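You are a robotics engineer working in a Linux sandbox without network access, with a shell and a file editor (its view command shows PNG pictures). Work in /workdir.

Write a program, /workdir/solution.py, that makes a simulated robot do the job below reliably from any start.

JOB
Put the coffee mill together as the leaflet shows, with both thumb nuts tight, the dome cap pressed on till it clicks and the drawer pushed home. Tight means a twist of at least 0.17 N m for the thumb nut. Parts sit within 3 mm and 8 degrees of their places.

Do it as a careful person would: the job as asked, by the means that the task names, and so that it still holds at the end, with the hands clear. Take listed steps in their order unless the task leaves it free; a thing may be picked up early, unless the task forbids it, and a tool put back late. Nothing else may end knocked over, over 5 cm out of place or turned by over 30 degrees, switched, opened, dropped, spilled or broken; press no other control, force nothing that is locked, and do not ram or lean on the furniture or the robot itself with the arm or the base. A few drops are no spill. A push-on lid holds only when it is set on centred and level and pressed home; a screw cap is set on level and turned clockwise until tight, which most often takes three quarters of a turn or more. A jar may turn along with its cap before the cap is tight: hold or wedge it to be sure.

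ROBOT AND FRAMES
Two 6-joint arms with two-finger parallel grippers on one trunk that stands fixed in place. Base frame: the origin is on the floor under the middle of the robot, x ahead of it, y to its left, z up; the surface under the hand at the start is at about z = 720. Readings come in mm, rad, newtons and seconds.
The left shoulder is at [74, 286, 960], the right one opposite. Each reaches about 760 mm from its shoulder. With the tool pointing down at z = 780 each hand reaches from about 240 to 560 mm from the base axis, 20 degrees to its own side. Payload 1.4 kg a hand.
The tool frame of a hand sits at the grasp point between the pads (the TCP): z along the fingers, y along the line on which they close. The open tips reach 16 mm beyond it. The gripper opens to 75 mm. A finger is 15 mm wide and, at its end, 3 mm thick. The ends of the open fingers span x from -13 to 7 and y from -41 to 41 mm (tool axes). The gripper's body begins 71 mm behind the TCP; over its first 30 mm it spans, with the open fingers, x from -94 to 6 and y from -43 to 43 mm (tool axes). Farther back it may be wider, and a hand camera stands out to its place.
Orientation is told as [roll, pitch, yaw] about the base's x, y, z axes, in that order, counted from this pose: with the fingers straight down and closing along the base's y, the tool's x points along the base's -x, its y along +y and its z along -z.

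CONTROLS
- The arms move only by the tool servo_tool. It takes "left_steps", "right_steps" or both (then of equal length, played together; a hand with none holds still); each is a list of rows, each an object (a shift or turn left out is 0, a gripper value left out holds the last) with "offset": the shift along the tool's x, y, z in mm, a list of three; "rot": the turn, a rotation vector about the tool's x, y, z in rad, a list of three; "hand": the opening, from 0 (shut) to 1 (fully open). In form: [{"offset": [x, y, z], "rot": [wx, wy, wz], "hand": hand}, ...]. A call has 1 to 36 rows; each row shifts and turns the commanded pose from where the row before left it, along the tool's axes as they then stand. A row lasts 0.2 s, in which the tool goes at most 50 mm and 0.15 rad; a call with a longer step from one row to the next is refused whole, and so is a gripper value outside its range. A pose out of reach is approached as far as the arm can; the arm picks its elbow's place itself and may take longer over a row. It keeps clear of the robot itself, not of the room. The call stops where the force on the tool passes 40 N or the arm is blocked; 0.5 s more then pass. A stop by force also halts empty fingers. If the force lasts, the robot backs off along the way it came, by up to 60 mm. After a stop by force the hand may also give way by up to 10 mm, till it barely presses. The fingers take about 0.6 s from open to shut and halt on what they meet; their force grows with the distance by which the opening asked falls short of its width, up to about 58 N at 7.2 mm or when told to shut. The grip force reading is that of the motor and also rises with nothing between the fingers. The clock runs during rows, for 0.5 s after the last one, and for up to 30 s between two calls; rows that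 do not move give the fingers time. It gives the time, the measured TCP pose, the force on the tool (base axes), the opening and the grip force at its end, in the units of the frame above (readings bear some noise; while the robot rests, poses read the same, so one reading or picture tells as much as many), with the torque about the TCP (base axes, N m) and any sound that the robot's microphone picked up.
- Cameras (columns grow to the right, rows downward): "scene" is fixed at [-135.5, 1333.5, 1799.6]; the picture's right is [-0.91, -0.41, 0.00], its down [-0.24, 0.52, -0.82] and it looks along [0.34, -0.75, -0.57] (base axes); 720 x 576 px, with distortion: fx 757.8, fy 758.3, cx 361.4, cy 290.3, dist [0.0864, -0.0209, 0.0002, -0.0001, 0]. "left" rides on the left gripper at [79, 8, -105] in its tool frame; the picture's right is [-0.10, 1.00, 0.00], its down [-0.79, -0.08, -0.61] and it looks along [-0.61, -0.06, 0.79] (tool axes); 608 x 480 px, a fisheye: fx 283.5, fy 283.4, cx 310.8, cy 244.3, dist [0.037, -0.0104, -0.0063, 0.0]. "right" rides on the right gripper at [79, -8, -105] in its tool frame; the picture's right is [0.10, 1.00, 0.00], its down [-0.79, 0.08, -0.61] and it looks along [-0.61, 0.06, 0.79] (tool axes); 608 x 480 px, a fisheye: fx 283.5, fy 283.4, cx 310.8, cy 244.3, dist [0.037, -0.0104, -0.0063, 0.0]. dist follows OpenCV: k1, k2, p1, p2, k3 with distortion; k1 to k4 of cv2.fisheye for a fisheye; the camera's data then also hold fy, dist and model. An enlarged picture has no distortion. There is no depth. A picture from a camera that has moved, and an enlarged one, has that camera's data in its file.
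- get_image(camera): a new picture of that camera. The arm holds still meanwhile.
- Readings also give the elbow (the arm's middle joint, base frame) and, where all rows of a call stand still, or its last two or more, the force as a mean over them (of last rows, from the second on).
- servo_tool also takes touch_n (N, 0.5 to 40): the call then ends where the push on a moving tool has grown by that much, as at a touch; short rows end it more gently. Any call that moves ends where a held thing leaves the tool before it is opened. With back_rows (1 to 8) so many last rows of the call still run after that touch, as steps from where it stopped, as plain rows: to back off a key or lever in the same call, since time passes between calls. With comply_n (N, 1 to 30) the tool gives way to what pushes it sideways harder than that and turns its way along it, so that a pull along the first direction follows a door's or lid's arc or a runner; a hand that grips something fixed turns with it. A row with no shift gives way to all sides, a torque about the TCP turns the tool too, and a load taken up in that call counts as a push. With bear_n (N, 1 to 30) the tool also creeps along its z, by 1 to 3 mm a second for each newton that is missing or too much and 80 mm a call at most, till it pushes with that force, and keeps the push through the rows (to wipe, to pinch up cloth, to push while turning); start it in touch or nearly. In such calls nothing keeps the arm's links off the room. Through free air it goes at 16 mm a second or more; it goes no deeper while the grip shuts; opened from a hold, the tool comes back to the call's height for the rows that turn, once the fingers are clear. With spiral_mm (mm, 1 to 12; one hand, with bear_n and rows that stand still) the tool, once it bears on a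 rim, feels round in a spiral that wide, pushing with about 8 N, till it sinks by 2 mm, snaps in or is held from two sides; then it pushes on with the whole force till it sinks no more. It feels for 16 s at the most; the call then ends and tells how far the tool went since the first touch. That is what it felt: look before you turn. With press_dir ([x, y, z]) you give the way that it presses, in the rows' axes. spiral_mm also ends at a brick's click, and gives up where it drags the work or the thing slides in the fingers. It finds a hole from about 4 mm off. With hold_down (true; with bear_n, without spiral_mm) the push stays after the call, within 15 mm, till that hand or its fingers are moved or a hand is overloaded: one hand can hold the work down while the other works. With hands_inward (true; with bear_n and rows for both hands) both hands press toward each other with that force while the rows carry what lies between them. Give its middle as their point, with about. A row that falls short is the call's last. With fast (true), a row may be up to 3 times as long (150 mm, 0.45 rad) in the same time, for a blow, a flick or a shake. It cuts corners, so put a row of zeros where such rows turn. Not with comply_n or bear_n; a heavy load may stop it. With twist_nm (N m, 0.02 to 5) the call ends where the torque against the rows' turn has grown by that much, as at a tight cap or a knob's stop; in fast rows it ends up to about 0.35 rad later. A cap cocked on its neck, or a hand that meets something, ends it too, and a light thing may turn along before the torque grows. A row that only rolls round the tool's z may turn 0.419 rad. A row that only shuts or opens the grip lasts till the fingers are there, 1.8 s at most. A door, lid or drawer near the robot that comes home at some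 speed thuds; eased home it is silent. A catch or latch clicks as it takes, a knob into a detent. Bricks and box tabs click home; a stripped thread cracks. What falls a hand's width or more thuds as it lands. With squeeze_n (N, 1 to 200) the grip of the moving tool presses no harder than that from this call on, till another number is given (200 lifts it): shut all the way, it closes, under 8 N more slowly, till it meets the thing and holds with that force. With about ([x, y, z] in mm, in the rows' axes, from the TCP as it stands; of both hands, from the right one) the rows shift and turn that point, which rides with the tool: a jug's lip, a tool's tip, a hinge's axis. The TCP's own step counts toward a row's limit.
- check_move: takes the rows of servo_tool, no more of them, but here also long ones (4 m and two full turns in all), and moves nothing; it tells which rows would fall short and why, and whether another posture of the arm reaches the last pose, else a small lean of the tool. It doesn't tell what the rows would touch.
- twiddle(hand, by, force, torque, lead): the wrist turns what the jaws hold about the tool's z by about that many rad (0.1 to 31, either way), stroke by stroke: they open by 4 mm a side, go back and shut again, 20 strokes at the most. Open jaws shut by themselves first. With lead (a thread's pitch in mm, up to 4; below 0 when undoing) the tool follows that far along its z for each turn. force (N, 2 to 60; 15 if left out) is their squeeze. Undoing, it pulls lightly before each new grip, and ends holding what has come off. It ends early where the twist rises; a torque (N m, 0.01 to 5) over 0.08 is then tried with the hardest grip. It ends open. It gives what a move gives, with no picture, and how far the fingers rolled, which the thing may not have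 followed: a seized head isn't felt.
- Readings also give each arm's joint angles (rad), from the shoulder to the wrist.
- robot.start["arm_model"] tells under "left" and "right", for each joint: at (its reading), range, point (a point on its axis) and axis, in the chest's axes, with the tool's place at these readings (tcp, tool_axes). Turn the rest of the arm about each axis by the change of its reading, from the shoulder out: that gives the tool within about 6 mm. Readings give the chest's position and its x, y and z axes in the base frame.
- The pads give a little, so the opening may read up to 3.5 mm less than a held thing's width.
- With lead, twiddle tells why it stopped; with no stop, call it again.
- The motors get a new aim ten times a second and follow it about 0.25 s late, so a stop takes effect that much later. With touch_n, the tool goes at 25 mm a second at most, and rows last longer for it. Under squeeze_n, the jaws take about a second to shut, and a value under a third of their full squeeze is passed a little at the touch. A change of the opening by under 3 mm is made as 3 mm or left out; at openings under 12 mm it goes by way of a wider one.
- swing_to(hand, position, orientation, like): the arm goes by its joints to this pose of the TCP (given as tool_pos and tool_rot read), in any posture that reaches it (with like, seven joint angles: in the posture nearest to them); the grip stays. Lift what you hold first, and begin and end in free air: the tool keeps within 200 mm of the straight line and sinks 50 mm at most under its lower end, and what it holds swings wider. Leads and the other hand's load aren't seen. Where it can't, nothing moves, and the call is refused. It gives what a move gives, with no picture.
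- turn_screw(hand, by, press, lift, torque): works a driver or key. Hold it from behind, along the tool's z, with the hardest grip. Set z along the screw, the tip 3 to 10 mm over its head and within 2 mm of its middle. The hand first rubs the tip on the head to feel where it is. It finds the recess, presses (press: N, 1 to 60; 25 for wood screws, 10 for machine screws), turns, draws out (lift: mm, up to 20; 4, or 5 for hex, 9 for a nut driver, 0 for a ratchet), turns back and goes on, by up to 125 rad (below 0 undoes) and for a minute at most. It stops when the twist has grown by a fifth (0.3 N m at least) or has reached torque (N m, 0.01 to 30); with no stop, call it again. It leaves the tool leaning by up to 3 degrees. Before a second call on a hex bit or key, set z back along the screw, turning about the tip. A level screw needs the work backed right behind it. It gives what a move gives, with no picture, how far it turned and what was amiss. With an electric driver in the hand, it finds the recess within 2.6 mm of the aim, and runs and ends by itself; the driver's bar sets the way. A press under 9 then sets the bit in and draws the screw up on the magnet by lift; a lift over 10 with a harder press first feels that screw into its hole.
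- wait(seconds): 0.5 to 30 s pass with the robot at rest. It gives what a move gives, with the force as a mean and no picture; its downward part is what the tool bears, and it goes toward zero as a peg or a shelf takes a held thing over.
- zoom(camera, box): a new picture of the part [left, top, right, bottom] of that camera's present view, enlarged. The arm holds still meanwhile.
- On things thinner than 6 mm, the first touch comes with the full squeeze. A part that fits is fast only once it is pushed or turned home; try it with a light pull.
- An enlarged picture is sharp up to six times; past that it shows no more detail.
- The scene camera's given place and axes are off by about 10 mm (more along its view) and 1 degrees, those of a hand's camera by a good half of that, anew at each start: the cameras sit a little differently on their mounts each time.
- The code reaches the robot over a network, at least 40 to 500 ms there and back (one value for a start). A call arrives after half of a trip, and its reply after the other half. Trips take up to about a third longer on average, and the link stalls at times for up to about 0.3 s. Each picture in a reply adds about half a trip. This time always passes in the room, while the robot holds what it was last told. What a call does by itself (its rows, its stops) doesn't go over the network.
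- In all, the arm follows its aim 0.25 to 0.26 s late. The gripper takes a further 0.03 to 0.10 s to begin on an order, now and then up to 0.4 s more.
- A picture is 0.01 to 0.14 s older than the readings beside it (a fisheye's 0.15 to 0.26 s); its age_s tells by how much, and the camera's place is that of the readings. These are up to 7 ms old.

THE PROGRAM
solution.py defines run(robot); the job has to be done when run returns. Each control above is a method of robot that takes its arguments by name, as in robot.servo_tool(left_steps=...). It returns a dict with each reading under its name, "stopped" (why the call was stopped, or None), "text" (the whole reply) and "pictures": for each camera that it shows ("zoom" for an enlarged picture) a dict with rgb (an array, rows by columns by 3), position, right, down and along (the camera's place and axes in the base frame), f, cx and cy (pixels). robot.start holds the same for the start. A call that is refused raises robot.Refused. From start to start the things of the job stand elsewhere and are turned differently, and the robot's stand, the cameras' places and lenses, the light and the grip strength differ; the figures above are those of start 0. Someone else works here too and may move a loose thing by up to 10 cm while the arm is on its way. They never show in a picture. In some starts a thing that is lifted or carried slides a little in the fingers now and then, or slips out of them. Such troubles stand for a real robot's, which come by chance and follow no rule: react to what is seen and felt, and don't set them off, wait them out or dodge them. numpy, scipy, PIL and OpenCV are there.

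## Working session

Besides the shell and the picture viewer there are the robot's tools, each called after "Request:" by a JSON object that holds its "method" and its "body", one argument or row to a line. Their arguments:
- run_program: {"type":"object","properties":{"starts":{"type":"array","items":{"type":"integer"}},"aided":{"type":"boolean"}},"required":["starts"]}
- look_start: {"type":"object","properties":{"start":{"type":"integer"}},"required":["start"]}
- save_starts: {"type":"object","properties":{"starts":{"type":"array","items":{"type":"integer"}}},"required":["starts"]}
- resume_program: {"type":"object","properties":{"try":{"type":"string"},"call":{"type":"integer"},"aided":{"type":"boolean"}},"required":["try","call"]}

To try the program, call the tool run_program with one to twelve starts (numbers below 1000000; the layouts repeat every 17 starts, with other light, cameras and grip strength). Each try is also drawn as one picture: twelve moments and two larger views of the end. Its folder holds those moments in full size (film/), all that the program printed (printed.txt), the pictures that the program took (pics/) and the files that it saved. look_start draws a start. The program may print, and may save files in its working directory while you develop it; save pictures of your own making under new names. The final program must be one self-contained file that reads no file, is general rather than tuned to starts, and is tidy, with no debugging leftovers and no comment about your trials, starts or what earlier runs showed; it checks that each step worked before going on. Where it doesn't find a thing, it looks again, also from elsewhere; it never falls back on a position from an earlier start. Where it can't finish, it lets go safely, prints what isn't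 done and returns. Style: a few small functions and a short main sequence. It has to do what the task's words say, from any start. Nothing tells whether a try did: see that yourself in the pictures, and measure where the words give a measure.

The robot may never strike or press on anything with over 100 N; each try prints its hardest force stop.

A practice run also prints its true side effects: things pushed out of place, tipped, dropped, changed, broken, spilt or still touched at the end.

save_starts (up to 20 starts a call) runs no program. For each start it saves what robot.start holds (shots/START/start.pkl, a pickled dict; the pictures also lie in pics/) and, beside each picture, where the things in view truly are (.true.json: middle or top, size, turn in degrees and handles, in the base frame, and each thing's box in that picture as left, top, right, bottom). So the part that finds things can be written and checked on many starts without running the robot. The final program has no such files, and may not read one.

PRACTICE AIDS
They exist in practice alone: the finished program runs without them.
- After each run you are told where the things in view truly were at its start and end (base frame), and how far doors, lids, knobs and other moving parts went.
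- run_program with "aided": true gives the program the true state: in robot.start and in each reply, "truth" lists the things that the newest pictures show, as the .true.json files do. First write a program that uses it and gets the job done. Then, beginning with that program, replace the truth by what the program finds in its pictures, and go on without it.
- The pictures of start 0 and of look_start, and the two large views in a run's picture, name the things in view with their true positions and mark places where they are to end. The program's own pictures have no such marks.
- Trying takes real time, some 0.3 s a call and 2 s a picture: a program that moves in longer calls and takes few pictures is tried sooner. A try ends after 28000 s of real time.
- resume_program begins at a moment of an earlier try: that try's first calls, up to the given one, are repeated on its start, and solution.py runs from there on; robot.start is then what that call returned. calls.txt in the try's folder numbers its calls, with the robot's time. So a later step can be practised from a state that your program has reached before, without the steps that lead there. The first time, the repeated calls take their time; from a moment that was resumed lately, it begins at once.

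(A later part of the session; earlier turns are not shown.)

```bash
cd /workdir; cat runs/015_start5/log.txt | cut -c1-200 | head -220
```

```text
cam True [  76.86  -10.79 -102.47]
True True True True True [-0.81  0.29  0.18  0.08  2.27 -2.01] [-525.03 -239.14  158.06] [-0.19 -0.54 -0.06]
cam True [  82.33    5.94 -108.65]
True True True True True [-0.21  0.85 -0.13 -1.64  1.92  2.14] [-532.97  365.16  161.17] [ 0.01 -0.44 -0.05]
CHECKPOINT cal 32
plan drawer 109 cost 0.028465916772580466 0.0 0.7587703687337347 G [18.24 40.4  33.26] tilt 24.0 w 3.6 yaw 48.0 0.0 t 0.0
 d1 drawer hover score 0.82 [-95.07 331.48 -75.27] lean 1.1 yaw 47.8 moved [-1.02  6.97 -2.57  1.13 -0.2  -0.17]
 d2 drawer at score 0.76 [-95.04 331.09 -74.97] lean 1.2 yaw 47.7 moved [ 0.03 -0.39  0.3   0.01 -0.24 -0.16]
   off [ 0.27  0.26  1.47 -0.45  0.21  0.31]
   gap 3.2 50.9
 d3 held drawer lifted score 0.74 moved [-0.76 -0.22 -1.21  0.39  0.77 -0.16] world [-97.44 330.96 -46.25] 0.4
 d4 mill score 0.94 [ 0.63 -0.28  2.42 -0.22 -0.64 -0.29]
 d5 held drawer above score 0.79 moved [ 0.03 -0.02 -0.11  0.11  0.25  0.07] world [-170.03    2.41  -40.7 ] 0.7
 d6 mill score 0.79 [-0.51  1.33  1.87  0.02 -0.88  0.87]
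 d7 held drawer above score 0.79 moved [ 0.01  0.02 -0.01 -0.15 -0.03 -0.11] world [-156.92   -4.46  -61.06] 1.8
   align [-1.71  3.64 -0.43  0.2   0.41 -1.11]
 d8 mill score 0.78 [-0.59 -0.28  3.08  0.01 -1.01  0.79]
   align [ 0.52  1.63 -0.25 -0.08  0.22 -0.11]
 d9 mill score 0.79 [-0.8  -0.52  3.12  0.02 -1.1   0.78]
   align [ 0.85  0.15  0.22 -0.21  0.24  0.26]
CHECKPOINT drawer 58
   x -104 3 2 [-102.57    2.18    0.8    -0.36    1.85    6.43] [-6.   6.6  1.4]
   x -96 3 2 [-96.61   1.76   0.74  -0.07   1.98   6.03] [ 0.2 -2.8  2.4]
   x -90 3 1 [-90.45   1.61  -0.2   -0.07   2.56   6.26] [-8.3  6.   3.5]
   x -90 -3 2 [-91.44   0.17  -0.37   0.19   2.9    6.36] [-6.2  4.1  3.9]
   x -82 -2 2 [-81.94   0.79  -0.61   0.34   2.44   3.31] [-1.5  0.4  4.2]
   x -74 -1 1 [-74.72   0.58  -1.63   0.31   2.21   0.25] [-10.5   9.1   3.1]
   x -66 0 1 [-65.42  -0.93  -1.97  -0.14   2.14  -0.28] [-5.6  4.7  2.4]
   x -62 0 2 [-61.25  -0.48  -2.    -0.08   2.25  -0.09] [-7.9  6.9  2.8]
 d10 mill score 0.84 [ 0.13  0.24  1.34 -0.36 -0.58  0.35]
    -> [-61.53  -0.95  -0.41   0.3    1.73   0.34]
   opened [-61.96  -0.52   0.99   0.49   1.61   0.31]
 d11 mill score 0.83 [ 0.88 -0.44  2.68 -0.12 -0.66  0.02]
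 d12 drawer released score 0.69 [-113.94   -1.    -69.91] lean 6.1 yaw 1.0 moved [ 0.54  0.14 -4.94 -0.66 -7.01  0.34]
 d13 drawer knob score 0.73 [-115.14   -1.66  -68.29] lean 5.8 yaw 1.1 moved [-1.22 -0.66  1.6   0.43  0.31  0.11]
CHECKPOINT push 84
   push -57 False [-62.35  -1.43  -2.9    0.58  -4.77   0.59] [-8.8  6.1  9.1]
   push -47 False [-62.69  -0.52  -3.4    1.68  -3.55  -0.15] [-11.9   4.8  11.9]
   push -37 False [-63.07   0.37  -4.19   2.83  -1.94  -0.87] [-15.6   7.3  13.5]
   push -27 False [-63.38   1.23  -4.66   3.68  -0.43  -1.58] [-16.2   7.   15. ]
   push -17 False [-63.64   1.95  -4.85   4.77   1.36  -2.24] [-19.8   7.1  17.7]
   push -7 False [-64.06   2.48  -5.37   5.37   3.2   -2.9 ] [-22.1   8.2  20.1]
   push -2 False [-63.91   2.24  -5.26   5.25   4.03  -3.31] [-21.5   8.3  19.9]
 d14 mill score 0.83 [ 4.9   3.13  1.6  -0.49 -0.61  0.89]
 d15 drawer pushed score 0.31 [-50.65   1.36 -63.17] lean 0.8 yaw -0.0 moved [ 3.69  1.45  3.66  0.19  1.32 -0.04]
   push 2 False [-67.23  -0.26  -4.46   5.79   5.15  -4.69] [-23.6   6.9  22. ]
 d16 mill score 0.84 [ 6.04  3.22  1.36 -0.52 -0.57  0.92]
 d17 drawer pushed score 0.33 [-48.48  -1.07 -64.01] lean 1.6 yaw -0.2 moved [ 3.91 -0.98  2.84 -0.11  2.03 -0.19]
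   push 4 False [-67.71  -0.33  -4.25   5.72   5.75  -5.  ] [-22.2   7.5  22.1]
 d18 mill score 0.84 [ 6.4   3.29  1.23 -0.49 -0.52  0.93]
 d19 drawer pushed score 0.24 [-49.26  -1.46 -64.51] lean 2.9 yaw -0.0 moved [ 3.14 -1.39  2.33  0.31  3.39 -0.08]
 d20 mill score 0.92 [ 2.77 -2.35  4.24 -0.45 -0.66  0.25]
 d21 drawer home score 0.60 [-45.62  -5.78 -65.24] lean 0.3 yaw -0.3 moved [ 6.79 -5.74  1.69  0.55  0.93 -0.3 ]
plan bush 488 cost 2.2294141091610173 2.0485948998256474 3.8183594647282177 G [-1.24  4.63 18.61] tilt 30.0 w 16 yaw 9.0 45.0 t 0.2
 d22 bush hover score 0.92 [-201.92  -23.89  -85.59] lean 0.4 yaw 82.8 moved [-2.05  1.22  1.53  0.34 -0.23 -0.91]
 d23 bush at score 0.94 [-202.5   -24.4   -85.63] lean 0.2 yaw 83.8 moved [-0.58 -0.51 -0.05 -0.14  0.15  0.03]
   off [ 1.25  1.37  0.23  0.38 -0.38 -0.17]
   gap 14.4 50.7
 d24 held bush lifted score 0.97 moved [-1.03  1.38 -0.33 -0.09 -0.24  0.22] world [-201.75  -27.99  -56.81] 0.5
 d25 mill score 0.75 [ 2.96 -1.34  0.98  0.09  0.03  0.23]
 d26 held bush above score 0.92 moved [ 0.22  0.   -0.38 -0.19 -0.19  0.18] world [ 0.9  -1.69 21.18] 0.6
   align [-2.06 -0.34 13.6  -0.52 -0.5  -0.22]
 d27 mill score 0.75 [ 2.66 -1.17  0.63  0.27  0.08  0.31]
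   align [ 0.47  0.35  0.37 -0.03 -0.08  0.14]
CHECKPOINT bush 123
   lower r 0 [ 0.15  0.26 18.98  0.08 -0.38  0.12] [1.5 1.  5.4]
   lower r 1 [-1.43 -0.41  2.39 -0.06  0.15  0.11] [-0.7  0.8  0.8]
   relaxed True [-1.31 -0.31  1.59 -0.05  0.07  0.09]
 d28 held bush in score 0.91 moved [-0.18  0.01  0.17 -0.   -0.24 -0.03] world [  1.48  -1.22 -15.23] 0.4
   opened [-1.97 -0.44  1.14  0.07 -0.07  0.12]
 d29 mill score 0.72 [ 2.35  0.    1.6   0.34 -0.14  0.32]
 d30 bush released score 0.70 [ -1.12  -1.32 -16.69] lean 0.9 yaw 119.9 moved [-0.2  -0.01  0.13  0.33 -0.5  -0.18]
plan burr 229 cost 0.8427946922736207 0.5512912963506916 1.0317654688013496 G [-1.24  4.63 33.11] tilt 30.0 w 42 yaw -25.0 15.0 t 0.1
 d31 burr hover score 0.86 [  58.26 -230.63  -74.42] lean 0.7 yaw 49.8 moved [ 1.06 -3.87 -0.97 -0.67 -0.28  0.12]
 d32 burr at score 0.89 [  57.63 -228.49  -73.89] lean 0.6 yaw 49.9 moved [-0.64  2.13  0.54  0.07  0.04  0.1 ]
   off [ 0.64 -1.77 -0.93 -0.14  0.06  0.  ]
 d33 burr at score 0.89 [  57.71 -228.31  -73.82] lean 0.6 yaw 50.0 moved [0.08 0.19 0.07 0.02 0.01 0.08]
   off [ 1.19 -0.94  1.91  0.   -0.31 -0.25]
 d34 burr at score 0.88 [  57.68 -227.97  -73.74] lean 0.6 yaw 50.1 moved [-0.03  0.33  0.08  0.02 -0.05  0.08]
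   off [-0.47 -0.53 -0.46 -0.05  0.18 -0.11]
   gap 43.6 50.9
 d35 held burr lifted score 0.92 moved [-0.77 -0.31  1.86 -6.01 -0.68 -6.42] world [  50.43 -230.17  -60.77] 1.3
 d36 mill score 0.63 [ 3.4  -1.49  1.28  0.   -0.75  0.24]
 d37 held burr above score 0.86 moved [ 2.23 -0.63  1.42 -0.52 -2.1  -7.84] world [-5.58 -5.81  2.98] 3.4
   align [-8.89 -4.33 -4.9  -3.43  0.04  6.98]
 d38 mill score 0.68 [ 3.05 -0.53  1.23 -0.25 -0.46  0.06]
   align [ 1.63  0.66  3.22  0.77 -0.52  0.34]
 d39 mill score 0.66 [ 2.66  0.09  1.16 -0.2  -0.62  0.12]
   align [ 0.   -0.74 -0.24 -0.15  0.31 -0.13]
CHECKPOINT burr 168
   lower r 0 [-0.53 -1.5  17.21  0.11 -0.32 -0.05] [0.  0.4 4.7]
   lower r 0 [-0.57 -1.3  -0.3   0.05  0.03 -0.02] [-8.4 -5.  -1. ]
   relaxed True [ 0.69 -2.56  1.21  0.11 -0.21 -0.05]
 d40 held burr in score 0.87 moved [ 0.55  0.03 -0.56 -0.42  0.99 -0.38] world [  2.79  -2.49 -14.8 ] 0.2
   opened [-0.07 -2.4   0.43  0.22  0.49  0.39]
 d41 mill score 0.65 [ 3.21 -1.29  1.29 -0.23 -0.48  0.03]
 d42 burr released score 0.87 [ -0.42  -0.65 -17.47] lean 0.4 yaw 90.4 moved [ 0.14  0.47 -1.38 -0.06 -0.56 -0.2 ]
plan spindle 600 cost 0.18081920933537088 0.0 0.4351682249006169 G [-4.15 -2.4  51.11] tilt 30.0 w 9.6 yaw -54.0 30.0 t 0.1
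 d43 spindle hover score 0.85 [ -13.8  -141.09  -73.18] lean 2.1 yaw -86.3 moved [ 0.08 -2.69  1.56 -1.68 -1.32 -2.23]
 d44 spindle at score 0.84 [ -14.36 -139.18  -73.74] lean 2.7 yaw -82.4 moved [-0.56  1.91 -0.57 -0.56 -0.24  3.9 ]
   off [ 1.23 -1.57 -0.08  0.53  0.16 -3.75]
   gap 9.2 50.8
 d45 held spindle lifted score 0.78 moved [ 0.62  0.08  0.81 -0.77 -0.02 -0.68] world [ -11.18 -140.17  -41.76] 2.5
 d46 mill score 0.78 [ 3.15  1.31  2.52  0.25 -0.37  0.33]
 d47 held spindle above score 0.77 moved [ 0.24 -0.08  0.58 -0.09  1.52 -0.61] world [-1.8  -5.58 14.61] 2.9
   align [-4.85 -6.82 -3.51 -2.08  2.64 -0.17]
 d48 mill score 0.81 [ 3.09  0.78  1.41  0.21 -0.21  0.23]
   align [ 0.26  1.41  3.64  0.32 -0.54  0.21]
 d49 mill score 0.79 [ 4.07 -0.75  2.2   0.08 -0.74  0.08]
   align [-1.68  0.94 -4.31  0.07  0.51  0.02]
 d50 mill score 0.79 [ 3.81 -1.14  2.33  0.09 -0.23  0.05]
   align [ 0.06  0.31  0.65 -0.11 -0.42  0.24]
CHECKPOINT spindle 210
   lower r 0 [-1.14 -0.83  5.35 -0.16  0.21  0.05] [-6.6 -2.6 -1.5]
   lower r 0 [-0.16  0.5  -1.53  0.03 -0.15  0.16] [0.1 0.4 3.8]
   relaxed True [-0.25  0.9  -0.33  0.03 -0.15  0.16]
 d51 held spindle in score 0.75 moved [ 0.29 -0.16 -0.08 -0.    0.56 -0.27] world [ 3.39 -0.5  -5.49] 0.2
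   opened [-0.35  0.84 -0.81 -0.33  0.3   0.51]
 d52 mill score 0.80 [ 3.1   0.03  1.57  0.22 -0.48  0.23]
 d53 spindle released score 0.78 [ 0.16  0.49 -6.78] lean 0.8 yaw 0.9 moved [-0.08  1.04  0.28  0.79 -0.6   0.72]
CHECKPOINT prehopper 220
plan hopper 600 cost 1.427447439110893 0.0 4.794219185194563 G [-6.89  3.98 50.12] tilt 48.0 w 22 yaw -30.0 -30.0 t 0.1
 d54 hopper hover score 0.87 [-72.44 163.81 -74.13] lean 0.3 yaw 0.1 moved [ 0.62  0.83  0.85 -0.16 -0.2   0.37]
 d55 hopper at score 0.83 [-72.86 164.46 -74.46] lean 0.2 yaw 0.3 moved [-0.43  0.65 -0.33  0.07  0.04  0.12]
   off [ 0.53 -0.53  1.01 -0.14 -0.21 -0.09]
   gap 21.6 50.8
 d56 held hopper lifted score 0.81 moved [ 1.25 -0.12  4.82 -1.91 -2.6  -1.68] world [-87.89 171.21 -68.73] 1.6
 d57 mill score 0.78 [ 4.05 -0.83  0.12 -0.69 -0.75  0.78]
 d58 held hopper above score 0.84 moved [-0.21  0.17 -0.01 -0.14 -0.47 -0.14] world [-11.31   9.63  73.22] 4.1
   align [-14.17   9.39 -16.88   3.24   4.04  -0.89]
 d59 mill score 0.70 [12.47 -4.5   7.28 -1.18 -1.43  0.87]
   align [-20.1   12.17 -31.76   2.98   4.24  -0.46]
 d60 mill score 0.82 [ 5.23  0.6   1.1  -0.96 -0.92  1.08]
   align [ -5.76   2.88 -16.04   2.02   2.92  -0.5 ]
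 d61 mill score 0.74 [ 8.77 -0.59  5.55 -1.08 -1.    1.03]
   align [-17.6   10.61 -33.9    2.9    4.27  -0.19]
   lower r 0 [-18.98  11.73  16.27   3.19   4.7   -0.19] [-9.1  5.6 -4.7]
 d62 mill score 0.54 [14.42 -6.01  1.44 -2.47 -1.08  0.98]
 d63 held hopper above score 0.81 moved [ 0.   -0.12 -0.01 -0.01 -0.01 -0.02] world [-10.28  11.05  21.83] 4.2
   align [-23.67  14.74 -33.55   4.56   4.78  -0.16]
 d64 mill score 0.62 [14.16 -6.15  3.26 -2.38 -0.33  0.61]
   align [-21.12  10.89 -30.97   3.12   4.17   0.17]
 d65 mill score 0.62 [26.91 -5.75  0.35 -2.2  -0.31 -0.  ]
   align [-33.96  11.17 -28.02   2.9    4.95   0.38]
 d66 mill score 0.64 [38.29 -8.77 -5.19 -1.73  0.77 -0.11]
   align [-45.46  13.5  -25.87   2.86   5.62  -0.86]
   lower r 0 [-32.76   5.93  29.04   0.82   3.57  -1.73] [-7.1  3.9  6.6]
   lower r 1 [-29.     3.21  29.17   0.17   2.82  -1.8 ] [-2.5  0.5  6.4]
   lower r 2 [-26.84   2.44  29.23  -0.12   2.53  -1.77] [-4.3  1.9  5. ]
   lower r 3 [-24.42   0.4   29.    -0.47   2.15  -1.86] [-5.6  3.2  6.1]
 d67 mill score 0.45 [28.97  0.99 -2.88 -3.74  0.9   0.5 ]
```

```bash
cd /workdir; cat src/a_geo.py src/b_shapes.py src/c_vision.py
```

```text
"""Puts the coffee mill together. Lengths are in mm and angles in rad.

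Poses are given in the bench frame: its origin is the middle of the case's top, x points away
from the drawer's opening and z up.
"""
import copy

import cv2
import numpy as np
from scipy.optimize import least_squares
from scipy.spatial.transform import Rotation

inv = np.linalg.inv
X, Y, Z = np.eye(3)
DOWN = np.diag([-1., 1., -1.])
RNG = np.random.default_rng(0)


class Trouble(Exception):
    """A step that did not work out."""


# ---------------------------------------------------------------- geometry

def length(v):
    return np.linalg.norm(v, axis=-1)


def unit(v):
    return v / (length(v)[..., None] + 1e-12)


def turn(v):
    v = np.asarray(v, float)
    return Rotation.from_rotvec(v.reshape(-1, 3)).as_matrix().reshape(v.shape + (3,))


def pose(p=(0, 0, 0), R=np.eye(3)):
    T = np.zeros(np.broadcast_shapes(np.shape(p)[:-1], np.shape(R)[:-2]) + (4, 4))
    T[..., :3, :3], T[..., :3, 3], T[..., 3, 3] = R, p, 1
    return T


def spin(axis, angle):
    return pose(R=turn(np.multiply.outer(angle, axis)))


def lifted(T, height):
    return pose(np.multiply.outer(height, Z)) @ T


def turned(T, angle, centre):
    """T turned about the vertical through centre."""
    return pose(centre) @ spin(Z, angle) @ pose(-centre) @ T


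def tool(p, yaw=0., tilt=0.):
    """A tool pose whose fingers lean from straight down toward the heading yaw."""
    return pose(p) @ spin(Z, yaw) @ spin(Y, -np.asarray(tilt)) @ pose(R=DOWN)


def apply(T, P):
    return P @ np.swapaxes(T[..., :3, :3], -1, -2) + (T[..., None, :3, 3] if np.ndim(P) > 1 else T[..., :3, 3])


def nudge(T, d):
    return pose(T[:3, 3] + d[:3], turn(d[3:]) @ T[:3, :3])


def diff(T, T0):
    """The shift and rotation vector that nudge T0 to T."""
    return np.r_[T[:3, 3] - T0[:3, 3], Rotation.from_matrix(T[:3, :3] @ T0[:3, :3].T).as_rotvec()]


def lean(T):
    return np.arccos(np.clip(T[..., 2, 2], -1, 1))


def circle(count):
    return np.arange(count) * 2 * np.pi / count


# ---------------------------------------------------------------- arm kinematics

SHOULDER, UPPER, FORE, WRIST = 20, 264, 252.3, 74
TCP = pose([-43.5, 0, -166.6], DOWN)
LIMITS = np.array([[-2., 2.], [-1.53, 2.05], [.3, 2.6], [-4.43, -1.37], [-1.4, 1.4], [-2.05, 2.05]])


def forward(q):
    """The tool pose for joint angles q, from the arm's foot axis at shoulder height."""
    links = [(0 * Z, Z), (SHOULDER * X, Y), (UPPER * Z, Y), (FORE * Z, Y), (-WRIST * Z, X), (0 * Z, Z)]
    T = np.eye(4)
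    for k, (link, axis) in enumerate(links):
        T = T @ pose(link) @ spin(axis, q[..., k])
    return T @ TCP


def joints(T):
    """The inverse of forward. The elbow's angle is 0 where T is out of reach."""
    W = T @ inv(TCP)
    x, y, z = np.moveaxis(W[..., :3, 3], -1, 0)
    heading = np.arctan2(y, x)
    M = spin(Z, -heading) @ W
    pitch = np.arctan2(M[..., 0, 2], M[..., 2, 2])
    r, z = np.hypot(x, y) - SHOULDER + WRIST * np.sin(pitch), z + WRIST * np.cos(pitch)
    elbow = np.arccos(np.clip((r * r + z * z - UPPER ** 2 - FORE ** 2) / (2 * UPPER * FORE), -1, 1))
    shoulder = np.arctan2(r, z) - np.arctan2(FORE * np.sin(elbow), UPPER + FORE * np.cos(elbow))
    return np.stack([heading, shoulder, elbow, pitch - shoulder - elbow,
                     np.arcsin(np.clip(-M[..., 1, 2], -1, 1)), np.arctan2(M[..., 1, 0], M[..., 1, 1])], -1)


# ---------------------------------------------------------------- shapes
# A solid is a stack of rings of points, as an array (ring, point, xyz).

def lathe(profile, at=np.eye(4), sides=32, lobes=0, depth=0.):
    a = circle(sides)
    k = (1 + depth * np.cos(lobes * a)) * (1 + (np.pi / sides) ** 2 / 2)
    return apply(at, np.array([np.c_[r * k * np.cos(a), r * k * np.sin(a), np.full(sides, z)] for r, z in profile]))


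def frame(profile, at=(0, 0, 0)):
    return np.array([[(x, y, z), (-x, y, z), (-x, -y, z), (x, -y, z)] for x, y, z in profile], float) + at


def box(x0, x1, y0, y1, z0, z1):
    x, y = (x1 - x0) / 2, (y1 - y0) / 2
    return frame([(0, 0, z0), (x, y, z0), (x, y, z1), (0, 0, z1)], (x0 + x, y0 + y, 0))


def rod(r, z0, z1, at):
    return lathe([(0, z0), (r, z0), (r, z1), (0, z1)], pose(at), 20)


def tube(inner, outer, z0, z1):
    return lathe([(inner, z0), (outer, z0), (outer, z1), (inner, z1), (inner, z0)])


def surface(solids, step):
    """Points all over the solids, about step apart."""
    points = []
    for g in solids:
        h = np.roll(g, -1, 1)
        for a, b, c, d in np.stack([g[:-1], h[:-1], g[1:], h[1:]], 2).reshape(-1, 4, 3):
            s = np.linspace(0, 1, 2 + int(max(length(b - a), length(d - c)) / step))[:, None]
            t = np.linspace(0, 1, 2 + int(max(length(c - a), length(d - b)) / step))[:, None, None]
            points.append(((1 - t) * (a + s * (b - a)) + t * (c + s * (d - c))).reshape(-1, 3))
    points = np.concatenate(points)
    return points[np.unique(np.round(points / step * 1.3), axis=0, return_index=True)[1]]


class Shape:
    """Triangles that hide things, and points along the edges that may show in a picture."""

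    def __init__(self, solids, step, least=25):
        self.solids, self.least = solids, least
        triangles, edges = [], []
        for g in solids:
            h = np.roll(g, -1, 1)
            n = unit(np.cross(h[1:] - g[:-1], g[1:] - h[:-1]))
            triangles += [np.stack([g[:-1], h[:-1], h[1:]], 2), np.stack([g[:-1], h[1:], g[1:]], 2)]
            edges += [np.stack([g[1:-1], h[1:-1], n[:-1], n[1:]], 2), np.stack([g[:-1], g[1:], n, np.roll(n, 1, 1)], 2)]
            if np.allclose(g[0], g[-1]):
                edges.append(np.stack([g[0], h[0], n[-1], n[0]], 1))
        self.triangles = np.concatenate([t.reshape(-1, 3, 3) for t in triangles])
        edges = np.concatenate([e.reshape(-1, 4, 3) for e in edges])
        span = edges[:, 1] - edges[:, 0]
        bent = (length(span) > 1e-6) & ((edges[:, 2] * edges[:, 3]).sum(1) < .9999)
        counts = np.maximum(1, np.round(length(span) / step)).astype(int) * bent
        i = np.repeat(np.arange(len(edges)), counts)
        along = (np.arange(len(i)) - (np.cumsum(counts) - counts)[i] + .5) / counts[i]
        self.points = edges[i, 0] + along[:, None] * span[i]
        self.tangents, self.normals = unit(span[i]), edges[i, 2:]
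        self.weights = np.minimum(1, length(span[i]) / counts[i] / step)
        self.sharp = (self.normals[:, 0] * self.normals[:, 1]).sum(1) < .8

    def hides(self, T, eye, P):
        corners = apply(T, self.triangles) - eye
        corners = corners[np.linalg.det(corners) < -1e-3]
        if not len(corners) or not len(P):
            return np.zeros(len(P), bool)
        mix = inv(corners).transpose(2, 0, 1).reshape(-1, 3).astype(np.float32) @ (P - eye).T.astype(np.float32)
        mix = mix.reshape(3, len(corners), -1)
        return ((mix.min(0) > 0) & (mix.sum(0) > 1 + .6 / length(P - eye))).any(0)


TABLE, BOARD = -85.3, -73.3
BOARD_EDGES = (-145, 75, -355, 355)
STUDS = np.array([[54.15, -54.15, 0.], [-54.15, 54.15, 0.]])
FRONT = spin(Y, -np.pi / 2)
CASE = [frame([(0, 0, -17.6), (67.5, 67.5, -17.6), (67.5, 67.5, 0), (23.1, 23.1, 0), (23.1, 23.1, -17.4), (0, 0, -17.4)]),
        box(-67.25, 67.25, -67.25, 67.25, BOARD, -66.6), box(-52.3, 52.7, -54.3, 54.3, -66.6, -17.6),
        apply(pose([-52.4, 0, -45.15]) @ FRONT, frame([(21.47, 43.8, 0), (21.45, 43.78, 0), (21.45, 43.78, -.3)])),
        box(-67.8, -67.5, -21.1, 21.1, -15, -2.9), lathe([(3, -17.4), (3, .8), (1.5, 2.3), (0, 2.3)], sides=16),
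        *[lathe([(2.85, 0), (2.85, 16.2), (1.85, 17.2), (0, 17.2)], pose(stud), 16) for stud in STUDS]]
BENCH = Shape(CASE + [box(*BOARD_EDGES, TABLE, BOARD)], 4, least=150)


def fingers(gap):
    sections = [(-69, -98, 8, 4.8, 28.5), (-62.6, -77, 8, 4.8, 27.4), (-12.3, -29, 6.7, .6, 7.6),
                (15.2, -5.4, 6.5, 0, 2.8), (16, -4.4, 5.7, .7, .8)]
    g = np.array([[(x1, y1, z), (x0, y1, z), (x0, y0, z), (x1, y0, z)] for z, x0, x1, y0, y1 in sections]) + gap / 2 * Y
    g = np.r_[g[:1] * 0 + g[0].mean(0), g, g[-1:] * 0 + g[-1].mean(0)]
    return [g, (g * [1, -1, 1])[:, ::-1]]


PALM = [box(-98, 8, -45, 45, -100, -69), rod(32, -200, -100, (-43.5, 0, 0))]


# ---------------------------------------------------------------- fitting shapes to pictures

FAINT = .065


class View:
    """A picture and the place of the camera that took it."""

    def __init__(self, picture, place):
        self.rgb, self.place, self.cache = picture['rgb'], place, {}
        self.focus, self.centre = picture['f'], np.array([picture['cx'], picture['cy']])
        self.fisheye = picture['dist'] if picture.get('model') == 'fisheye' else None
        self.size = np.array(self.rgb.shape[1::-1])
        log = np.log(self.rgb.astype(np.float32) + 60)
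        self.tones = cv2.GaussianBlur(2 * log - log.mean(2, keepdims=True), (0, 0), .9)

    def moved(self, T):
        view = copy.copy(self)
        view.place = T @ self.place
        return view

    def project(self, P):
        c = (P - self.place[:3, 3]) @ self.place[:3, :3]
        if self.fisheye is None:
            return c[..., :2] / np.maximum(c[..., 2:], 1e-3) * self.focus + self.centre
        a = np.arctan2(length(c[..., :2]), c[..., 2])[..., None]
        a = a * np.polyval([*self.fisheye[::-1], 1], np.minimum(a, 1.4) ** 2)
        return unit(c[..., :2]) * a * self.focus + self.centre

    def holds(self, u, border=3):
        return ((u > border) & (u < self.size - border)).all(-1)

    def contour(self, shape, T, others=()):
        """The shape's edge points that show: their indices, places, pixels and normals in the picture."""
        eye = self.place[:3, 3]
        front = ((apply(inv(T), eye) - shape.points)[:, None] * shape.normals).sum(2) > 0
        i = np.flatnonzero((front[:, 0] != front[:, 1]) | (shape.sharp & front[:, 0]))
        i = i[self.holds(self.project(apply(T, shape.points[i])))]
        for other, place in [*others, (shape, T)]:
            i = i[~other.hides(place, eye, apply(T, shape.points[i]))]
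        P = apply(T, shape.points[i])
        u = self.project(P)
        return i, P, u, unit(self.project(P + .1 * shape.tangents[i] @ T[:3, :3].T) - u)[:, ::-1] * [1, -1]

    def flow(self, P, centre):
        """How the pixels of P move with each shift, and with each turn about centre."""
        moves = [.01 * d + 0 * P for d in np.eye(3)] + [1e-4 * np.cross(d, P - centre) for d in np.eye(3)]
        return (self.project(P + np.array(moves)) - self.project(P)) / np.repeat([.01, 1e-4], 3)[:, None, None]

    def edges_across(self, u, normals, reach):
        """Offsets and strengths of the picture's edges along the normals at u."""
        step = max(1, reach / 12)
        offsets = np.arange(-14, 15) * step
        line = u[:, None] + offsets[:, None] * normals[:, None]
        tones = 0
        for side in (-2, 0, 2):
            q = (line + side * step * normals[:, None, ::-1] * [1, -1]).astype(np.float32)
            tones = tones + cv2.remap(self.tones, q, None, cv2.INTER_LINEAR, borderMode=cv2.BORDER_REPLICATE) / 3
        slope = length(tones[:, 2:] - tones[:, :-2])
        a, b, c = slope[:, :-2], slope[:, 1:-1], slope[:, 2:]
        peak = np.clip(.5 * (a - c) / np.minimum(a - 2 * b + c, -1e-6), -.5, .5)
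        return offsets[2:-2] + step * peak, b * ((b > a) & (b >= c))

    def edge_maps(self, cell):
        """For eight directions, how near each cell of the picture is to an edge of that direction."""
        if not self.cache:
            gx, gy = (cv2.Sobel(self.tones, cv2.CV_32F, k, 1 - k) / 4 for k in (1, 0))
            xx, xy, yy = (gx * gx).sum(2), (gx * gy).sum(2), (gy * gy).sum(2)
            power = xx + yy + 1e-9
            self.cache[0] = [(np.maximum(0, (np.cos(a) * (xx - yy) + 2 * np.sin(a) * xy) / power) ** 3
                              * power / (power + (1.5 * FAINT) ** 2)).astype(np.float32) for a in circle(8)]
        if cell not in self.cache:
            maps = np.array([cv2.GaussianBlur(cv2.dilate(m, np.ones((cell + 1, cell + 1)))[::cell, ::cell], (0, 0), .8)
                             for m in self.cache[0]])
            maps -= .6 * maps.mean(0)
            maps[:, [0, -1]] = maps[:, :, [0, -1]] = .05
            self.cache[cell] = maps
        return self.cache[cell]


def nearest_edge(offsets, strengths, expected, width):
    merit = strengths ** 3 / (strengths ** 3 + FAINT ** 3) * (1 + .3 * np.log1p(strengths / FAINT))
    merit = merit / (1 + ((offsets - expected[:, None]) / width) ** 2) ** 2
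    best = np.arange(len(merit)), merit.argmax(1)
    return offsets[best], merit[best]


def refine(sights, T, sigma, prior=None, reaches=(12, 6, 4)):
    """Pulls T onto the edges in sights, a list of (view, shape, others). Gives T and the share of edges met."""
    prior, stiffness, score = T if prior is None else prior, np.diag(1 / np.square(sigma)), 0
    for reach in reaches:
        rows = []
        for view, shape, others in sights:
            i, P, u, normals = view.contour(shape, T, others)
            if len(i) >= 5:
                rows.append(((view.flow(P, T[:3, 3]) * normals).sum(2).T, shape.weights[i],
                             *view.edges_across(u, normals, reach)))
        if not rows:
            return T, 0
        J, weights, offsets, strengths = map(np.concatenate, zip(*rows))
        d = np.zeros(6)
        for width in reach * np.array([.8, .6, .45, .35, .25]):
            y, w = nearest_edge(offsets, strengths, J @ d, width)
            w = w * weights / width ** 2
            d = np.linalg.solve(J.T * w @ J + stiffness, J.T * w @ y - stiffness @ diff(T, prior))
        T = nudge(T, d)
        met = nearest_edge(offsets, np.minimum(strengths, 2 * FAINT), J @ d, 2.5)[1] / 1.18
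        score = met @ weights / max(weights.sum(), shape.least)
    return T, score


def search(view, shape, guesses, sigma, others, keep, count):
    """The most promising poses round the guesses, each with the guess it came from."""
    outlines = []
    for T in guesses:
        i, P, u, normals = view.contour(shape, T, others)
        if len(i) >= 10:
            total = np.cumsum(shape.weights[i])
            k = np.searchsorted(total, np.linspace(0, total[-1], 122)[1:-1])
            flow = view.flow(P[k], T[:3, 3]) * np.array(sigma)[:, None, None]
            direction = np.round(np.arctan2(normals[k, 1], normals[k, 0]) / np.pi * 8).astype(int) % 8
            outlines.append((T, u[k], flow.astype(np.float32), direction))
    if not outlines:
        return []
    spread = np.median(length(outlines[0][2]), axis=1) + 1e-6
    first = int(np.clip(2 ** np.round(np.log2(spread.max() / 5)), 2, 16))
    seeds, width, count = [(k, np.zeros(6)) for k in range(len(outlines))], 1, max(300, count // len(outlines))
    for cell in (first, max(2, first // 2), max(2, first // 4)):
        maps, found = view.edge_maps(cell), []
        for k, seed in seeds:
            _, u, flow, direction = outlines[k]
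            z = np.r_[[seed], seed + width * RNG.standard_normal((count, 6))].astype(np.float32)
            q = np.clip(((u + np.tensordot(z, flow, 1)) / cell + .5).astype(int), 0, np.array(maps.shape[:0:-1]) - 1)
            merit = maps[direction, q[..., 1], q[..., 0]].mean(1) - .002 * (z * z).sum(1)
            found += [(merit[j], k, z[j]) for j in np.argsort(-merit)[:40]]
        seeds = []
        for _, k, z in sorted(found, key=lambda entry: -entry[0]):
            if len(seeds) < 16 and all(k != k1 or length(np.tensordot(z - z1, outlines[k][2], 1)).mean() > 1.5 * cell
                                       for k1, z1 in seeds):
                seeds.append((k, z))
        width, count = np.minimum(.6, .8 * cell / spread), 250
    return [(nudge(outlines[k][0], z * sigma), outlines[k][0]) for k, z in seeds[:keep]]


def fit(view, shape, guesses, sigma, others=(), keep=4, count=4000):
    """The pose within about sigma of one of the guesses that matches the view best, and its score."""
    results = [refine([(view, shape, others)], T, sigma, guess)
               for T, guess in search(view, shape, guesses, sigma, others, keep, count)]
    return max(results, key=lambda result: result[1], default=(guesses[0], 0))
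```

```bash
cd /workdir; cat src/d_arm.py src/e_plan.py
```

```text
# ---------------------------------------------------------------- the arms

OPEN = 75.
ERROR_SIZES = np.r_[np.full(6, .04), 300, 300, 10, np.full(3, .01)]


def camera_place(picture):
    return pose(picture['position'], np.c_[picture['right'], picture['down'], picture['along']])


def between(A, B, step, angle=.1):
    """Poses along the straight way from A to B."""
    d = diff(B, A)
    count = int(max(1, np.ceil(length(d[:3]) / step), np.ceil(length(d[3:]) / angle)))
    return np.array([nudge(A, d * k / count) for k in range(1, count + 1)])


class Arm:
    """One arm with its camera. It learns its joint offsets, its foot's place and its camera's turn from the bench."""

    def __init__(self, robot, side):
        self.robot, self.side, self.reply = robot, side, dict(robot.start)
        self.sign = 1 if side == 'left' else -1
        self.foot = np.array([60, 300 * self.sign, 960.])
        self.errors = np.r_[np.zeros(6), self.foot - [550, 0, 805], np.zeros(3)]
        self.expected = self.errors.copy()
        picture = robot.start['pictures'][side]
        self.lens = inv(self.raw()) @ camera_place(picture)
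        self.fisheye = View(picture, np.eye(4))
        self.sightings, self.aim = [], self.raw()

    def call(self, name, **arguments):
        reply = getattr(self.robot, name)(**arguments)
        self.reply.update(reply)
        return reply

    def read(self, name):
        return np.array(self.reply[f'{self.side}_{name}'], float)

    def raw(self):
        return pose(self.read('tool_pos'), Rotation.from_euler('xyz', self.read('tool_rot')).as_matrix() @ DOWN)

    def gap(self):
        return float(self.read('finger_gap'))

    def angles(self):
        return joints(pose(-self.foot) @ self.raw()) + self.errors[:6]

    def forward(self, q):
        return pose(self.errors[6:9]) @ forward(q)

    def joints(self, T):
        return joints(pose(-self.errors[6:9]) @ T)

    def room(self, T):
        """How far each joint is from its limits at T."""
        q = self.joints(T) - self.errors[:6]
        return np.minimum(q - LIMITS[:, 0], LIMITS[:, 1] - q)

    def reaches(self, T):
        return self.room(T).min(-1) > 0

    def pose(self):
        return self.forward(self.angles())

    def camera(self):
        """The camera's place in the tool frame."""
        return pose(R=turn(self.errors[9:])) @ self.lens

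    def body(self):
        return Shape(fingers(self.gap()), 50), self.pose()

    def aimed(self):
        """The pose that the arm is commanded to. The soft joints rest some millimetres off it."""
        return self.forward(joints(pose(-self.foot) @ self.aim) + self.errors[:6])

    def play(self, poses, gap=None, **options):
        """Commands the poses, one row each. Gives why it stopped early, if it did."""
        aims = np.r_[[self.aim], pose(self.foot) @ forward(self.joints(np.asarray(poses)) - self.errors[:6])]
        steps = [diff(step, np.eye(4)) for step in inv(aims[:-1]) @ aims[1:]]
        rows = [{'offset': d[:3].tolist(), 'rot': d[3:].tolist()} for d in steps]
        if gap is not None:
            rows[0]['hand'] = float(np.clip(gap / OPEN, 0, 1))
        for k in range(0, len(rows), 36):
            stopped = self.servo(rows[k:k + 36], **options)
            if stopped:
                self.aim = self.raw()
                return stopped
        self.aim = aims[-1]

    def servo(self, rows, **options):
        return self.call('servo_tool', **{self.side + '_steps': rows}, **options)['stopped']

    def go(self, *poses, step=10, gap=None):
        """Commands straight lines through the poses."""
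        corners = [self.aimed(), *poses]
        if self.play(np.concatenate([between(A, B, step) for A, B in zip(corners, corners[1:])]), gap):
            raise Trouble('the hand met something')

    def settle(self, T, within=.8, tries=5):
        """Goes straight to T and takes up what the soft joints leave of the move. Gives whether it got there."""
        if length(diff(T, self.pose())[:3]) > 15:
            self.go(T)
        for k in range(tries + 1):
            error = diff(T, self.pose())
            if length(error[:3] * [1, 1, .6]) < within and length(error[3:]) < .015 * max(1, within):
                return True
            aim = nudge(self.aimed(), error * (1 if length(error[:3]) > 4 else .7))
            if k == tries or length(diff(aim, self.pose())[:3]) > 24:
                return False
            self.go(aim)

    def relax(self):
        self.go(self.pose())

    def grip(self, gap, **options):
        self.servo([{'hand': float(np.clip(gap / OPEN, 0, 1))}], **options)

    def look(self, centre=None, radius=0):
        """The whole fisheye picture, or an enlarged one of a ball round centre."""
        place = self.pose() @ self.camera()
        if centre is None:
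            reply = self.call('get_image', camera=self.side)
        else:
            wide = self.fisheye.moved(place)
            half = max(45, radius * wide.focus / length(centre - place[:3, 3]))
            middle = np.clip(wide.project(centre), half, wide.size - half)
            corners = np.clip([middle - half, middle + half], 0, wide.size)
            reply = self.call('zoom', camera=self.side, box=corners.ravel().astype(int).tolist())
        return View(list(reply['pictures'].values())[0], self.pose() @ self.camera())

    def calibrate_camera(self):
        """Finds how the camera sits on the hand from pictures of the fingers."""
        sights = []
        for gap in (25, OPEN):
            self.grip(gap)
            view = self.look(self.pose()[:3, 3], 62).moved(inv(self.pose()))
            sights.append((view, Shape(fingers(self.gap()), 2), ()))
        sigma = (7, 5, 8, .01, .01, .01)
        starts = [T for view, shape, _ in sights for T, _ in search(view, shape, [np.eye(4)], sigma, (), 4, 20000)]
        T, score = max((refine(sights, T, sigma, np.eye(4), (18, 12, 6, 4)) for T in starts), key=lambda r: r[1])
        if score > .55:
            self.lens = inv(T) @ self.lens
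        return score > .55

    def find_bench(self, covers=()):
        """Looks at the bench and corrects the arm's idea of where it is."""
        view = self.look()
        guesses, sigma = [np.eye(4)], (4, 4, 4, .015, .015, .015)
        if len(self.sightings) < 3:
            sigma = (20, 20, 12, .04, .04, .05)
        if not self.sightings:
            guesses = [pose([x, y, 0]) for x in range(-100, 101, 40) for y in range(-140, 141, 40)]
        T, score = fit(view, BENCH, guesses, sigma, [self.body(), *covers], 6, 6000 * len(guesses[:8]))
        if score > .55:
            self.learn(inv(T) @ view.place)
        return score > .55

    def learn(self, camera):
        self.sightings.append((joints(pose(-self.foot) @ self.raw()), camera))
        q, cameras = map(np.array, zip(*self.sightings))

        def misfits(e):
            D = pose(e[6:9]) @ forward(q + e[:6]) @ pose(R=turn(e[9:])) @ self.lens @ inv(cameras)
            return np.c_[D[:, :3, 3] / 1.2, Rotation.from_matrix(D[:, :3, :3]).as_rotvec() / .005]

        self.errors = least_squares(lambda e: np.r_[misfits(e).ravel(), (e - self.expected) / ERROR_SIZES],
                                    self.errors, loss='soft_l1', f_scale=2, x_scale=np.minimum(ERROR_SIZES, 10)).x
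        return length(misfits(self.errors)[:, :3]) * 1.2


# ---------------------------------------------------------------- planning

CELL, CORNER, CELLS = 2., np.array([-640., -760.]), (500, 760)
MARGINS, CROWDING = (1.5, 4, 8, 14), np.array([np.inf, 2, 1, .4])
SLACK, LOOSE = 12, 6
FINGER_POINTS = surface(fingers(0), 6)
FINGER_POINTS = np.r_[FINGER_POINTS[FINGER_POINTS[:, 2] > -24], surface(fingers(0), 12)]
PALM_POINTS = surface([box(-101, 11, -48, 48, -100, -67), rod(36, -190, -100, (-43.5, 0, 0))], 16)
CAMERA_POINTS = surface([box(-14, 14, -14, 14, -27, 2)], 14)
CASE_POINTS = surface(CASE, 1.5)


def hand_points(gap, camera=None):
    """Points on the hand and its camera, in the tool frame, each with the height it has to keep clear."""
    points = np.r_[FINGER_POINTS + np.outer(np.where(FINGER_POINTS[:, 1] < 0, -gap / 2, gap / 2), Y), PALM_POINTS]
    if camera is not None:
        housing = apply(camera, CAMERA_POINTS)
        points = np.r_[points, housing, np.linspace(housing.mean(0), [0, 0, -140], 10)]
    return points, .6 + .06 * np.maximum(0, length(points - 16 * Z) - gap / 2 - 15)


def cells(P):
    return tuple(np.moveaxis(np.clip(((P[..., :2] - CORNER) / CELL + .5).astype(int), 0, np.array(CELLS) - 1), -1, 0))


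def disc(radius):
    k = np.arange(-int(radius + .5), int(radius + .5) + 1)
    return (np.hypot(k[:, None], k) <= radius + .3).astype(np.uint8)


def cell_places():
    return np.moveaxis(np.indices(CELLS), 0, -1) * CELL + CORNER


def ground(P):
    """The height of the bare bench under P."""
    x0, x1, y0, y1 = BOARD_EDGES
    return np.where((P[..., 0] >= x0) & (P[..., 0] <= x1) & (P[..., 1] >= y0) & (P[..., 1] <= y1), BOARD, TABLE)


class Terrain:
    """The height of everything on the bench, widened by each of the margins."""

    def __init__(self, heights, points):
        self.heights = heights.astype(np.float32)
        np.maximum.at(self.heights, cells(points), points[:, 2])
        self.widened = np.stack([cv2.dilate(self.heights, disc(m / CELL)) for m in MARGINS], -1)

    def crowding(self, T, points, clear):
        """A cost for each pose by how near the points come to anything: infinite where they hit."""
        costs = []
        for some in np.array_split(T, 1 + len(T) // 500):
            P = apply(some, points)
            near = (self.widened[cells(P)] > (P[..., 2] - clear)[..., None]).any(1)
            costs.append(np.where(near, CROWDING, 0).sum(1))
        return np.concatenate(costs)


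def strain(arm, T):
    """A cost for each tool pose by how far it leans and how near the joints are to their limits."""
    room, tilt = arm.room(T), np.pi - lean(T)
    cost = 12 * (np.maximum(0, .4 - room) ** 2).sum(-1) + 3 * np.maximum(0, tilt - .35) ** 2
    return np.where((room.min(-1) > 0) & (tilt < 1.25), cost, np.inf)


def effort(arm, terrain, T, gaps, start):
    """The cost of having the hand at each of the poses T, opened by gaps, when it comes from start."""
    cost, gaps = strain(arm, T) + strain(arm, start), np.broadcast_to(gaps, T.shape[:-2])
    for gap in np.unique(gaps):
        i = np.isfinite(cost) & (gaps == gap)
        cost[i] += terrain.crowding(T[i], *hand_points(gap, arm.camera()))
    return cost


def picking_effort(arm, terrain, part, place):
    """For each grasp, the cost of picking the part up from the place."""
    T = place @ part.grasps
    return part.flaws + effort(arm, terrain, T, part.widths + SLACK, lifted(T, 25))


def seating_effort(arm, terrain, part, grasps, widths, case):
    """For each of the grasps and each seat, the cost of putting the part in."""
    starts, ends = (case @ places @ grasps[:, None] for places in part.way_in(part.seats))
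    return effort(arm, terrain, ends, widths[:, None] + LOOSE, starts)


def route(arm, terrain, T, gap, load):
    """A free way to T in three legs of tool poses: up, across and down. The load is points that ride with the tool."""
    points, clear = hand_points(gap, arm.camera())
    points, clear = np.r_[points, load], np.r_[clear, np.zeros(len(load))]
    start, ways = arm.pose(), []
    for height in range(-60, 221, 20):
        stops = arm.joints(np.array([start, *(drawn_in(arm, lifted(E, max(0, height - E[2, 3]))) for E in (start, T)), T]))
        legs = [arm.forward(np.linspace(a, b, 2 + int(np.abs(b - a) @ [40, 40, 28, 16, 16, 12]))[1:])
                for a, b in zip(stops, stops[1:])]
        cost = np.minimum(terrain.crowding(legs[1], points, clear + 20), 30).sum() + .01 * height
        ways.append((cost, legs))
        if cost < 2.5:
            break
    return min(ways, key=lambda entry: entry[0])[1]


def drawn_in(arm, T):
    """T, moved toward the shoulder as far as it takes to reach it."""
    options = pose(np.outer(np.arange(0, 200, 8), unit((arm.errors[6:9] - T[:3, 3]) * [1, 1, 0]))) @ T
    return options[np.argmax(arm.reaches(options))]


def paced(way, start):
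    """Thins a dense way out to rows that speed up and slow down gently."""
    way = np.r_[[start], way]
    steps = np.array([diff(B, A) for A, B in zip(way, way[1:])])
    total = np.r_[0, np.cumsum(np.maximum(length(steps[:, :3]) / 44, length(steps[:, 3:]) / .135) + 1e-6)]
    count = int(total[-1]) + 4
    speeds = np.minimum(1, np.minimum(np.arange(1, count + 1), np.arange(count, 0, -1)) / 3)
    marks = np.interp(np.cumsum(speeds) / speeds.sum() * total[-1], total, np.arange(len(way)))
    return [nudge(way[k], steps[k] * (mark - k)) for mark, k in zip(marks, np.minimum(marks.astype(int), len(steps) - 1))]
```

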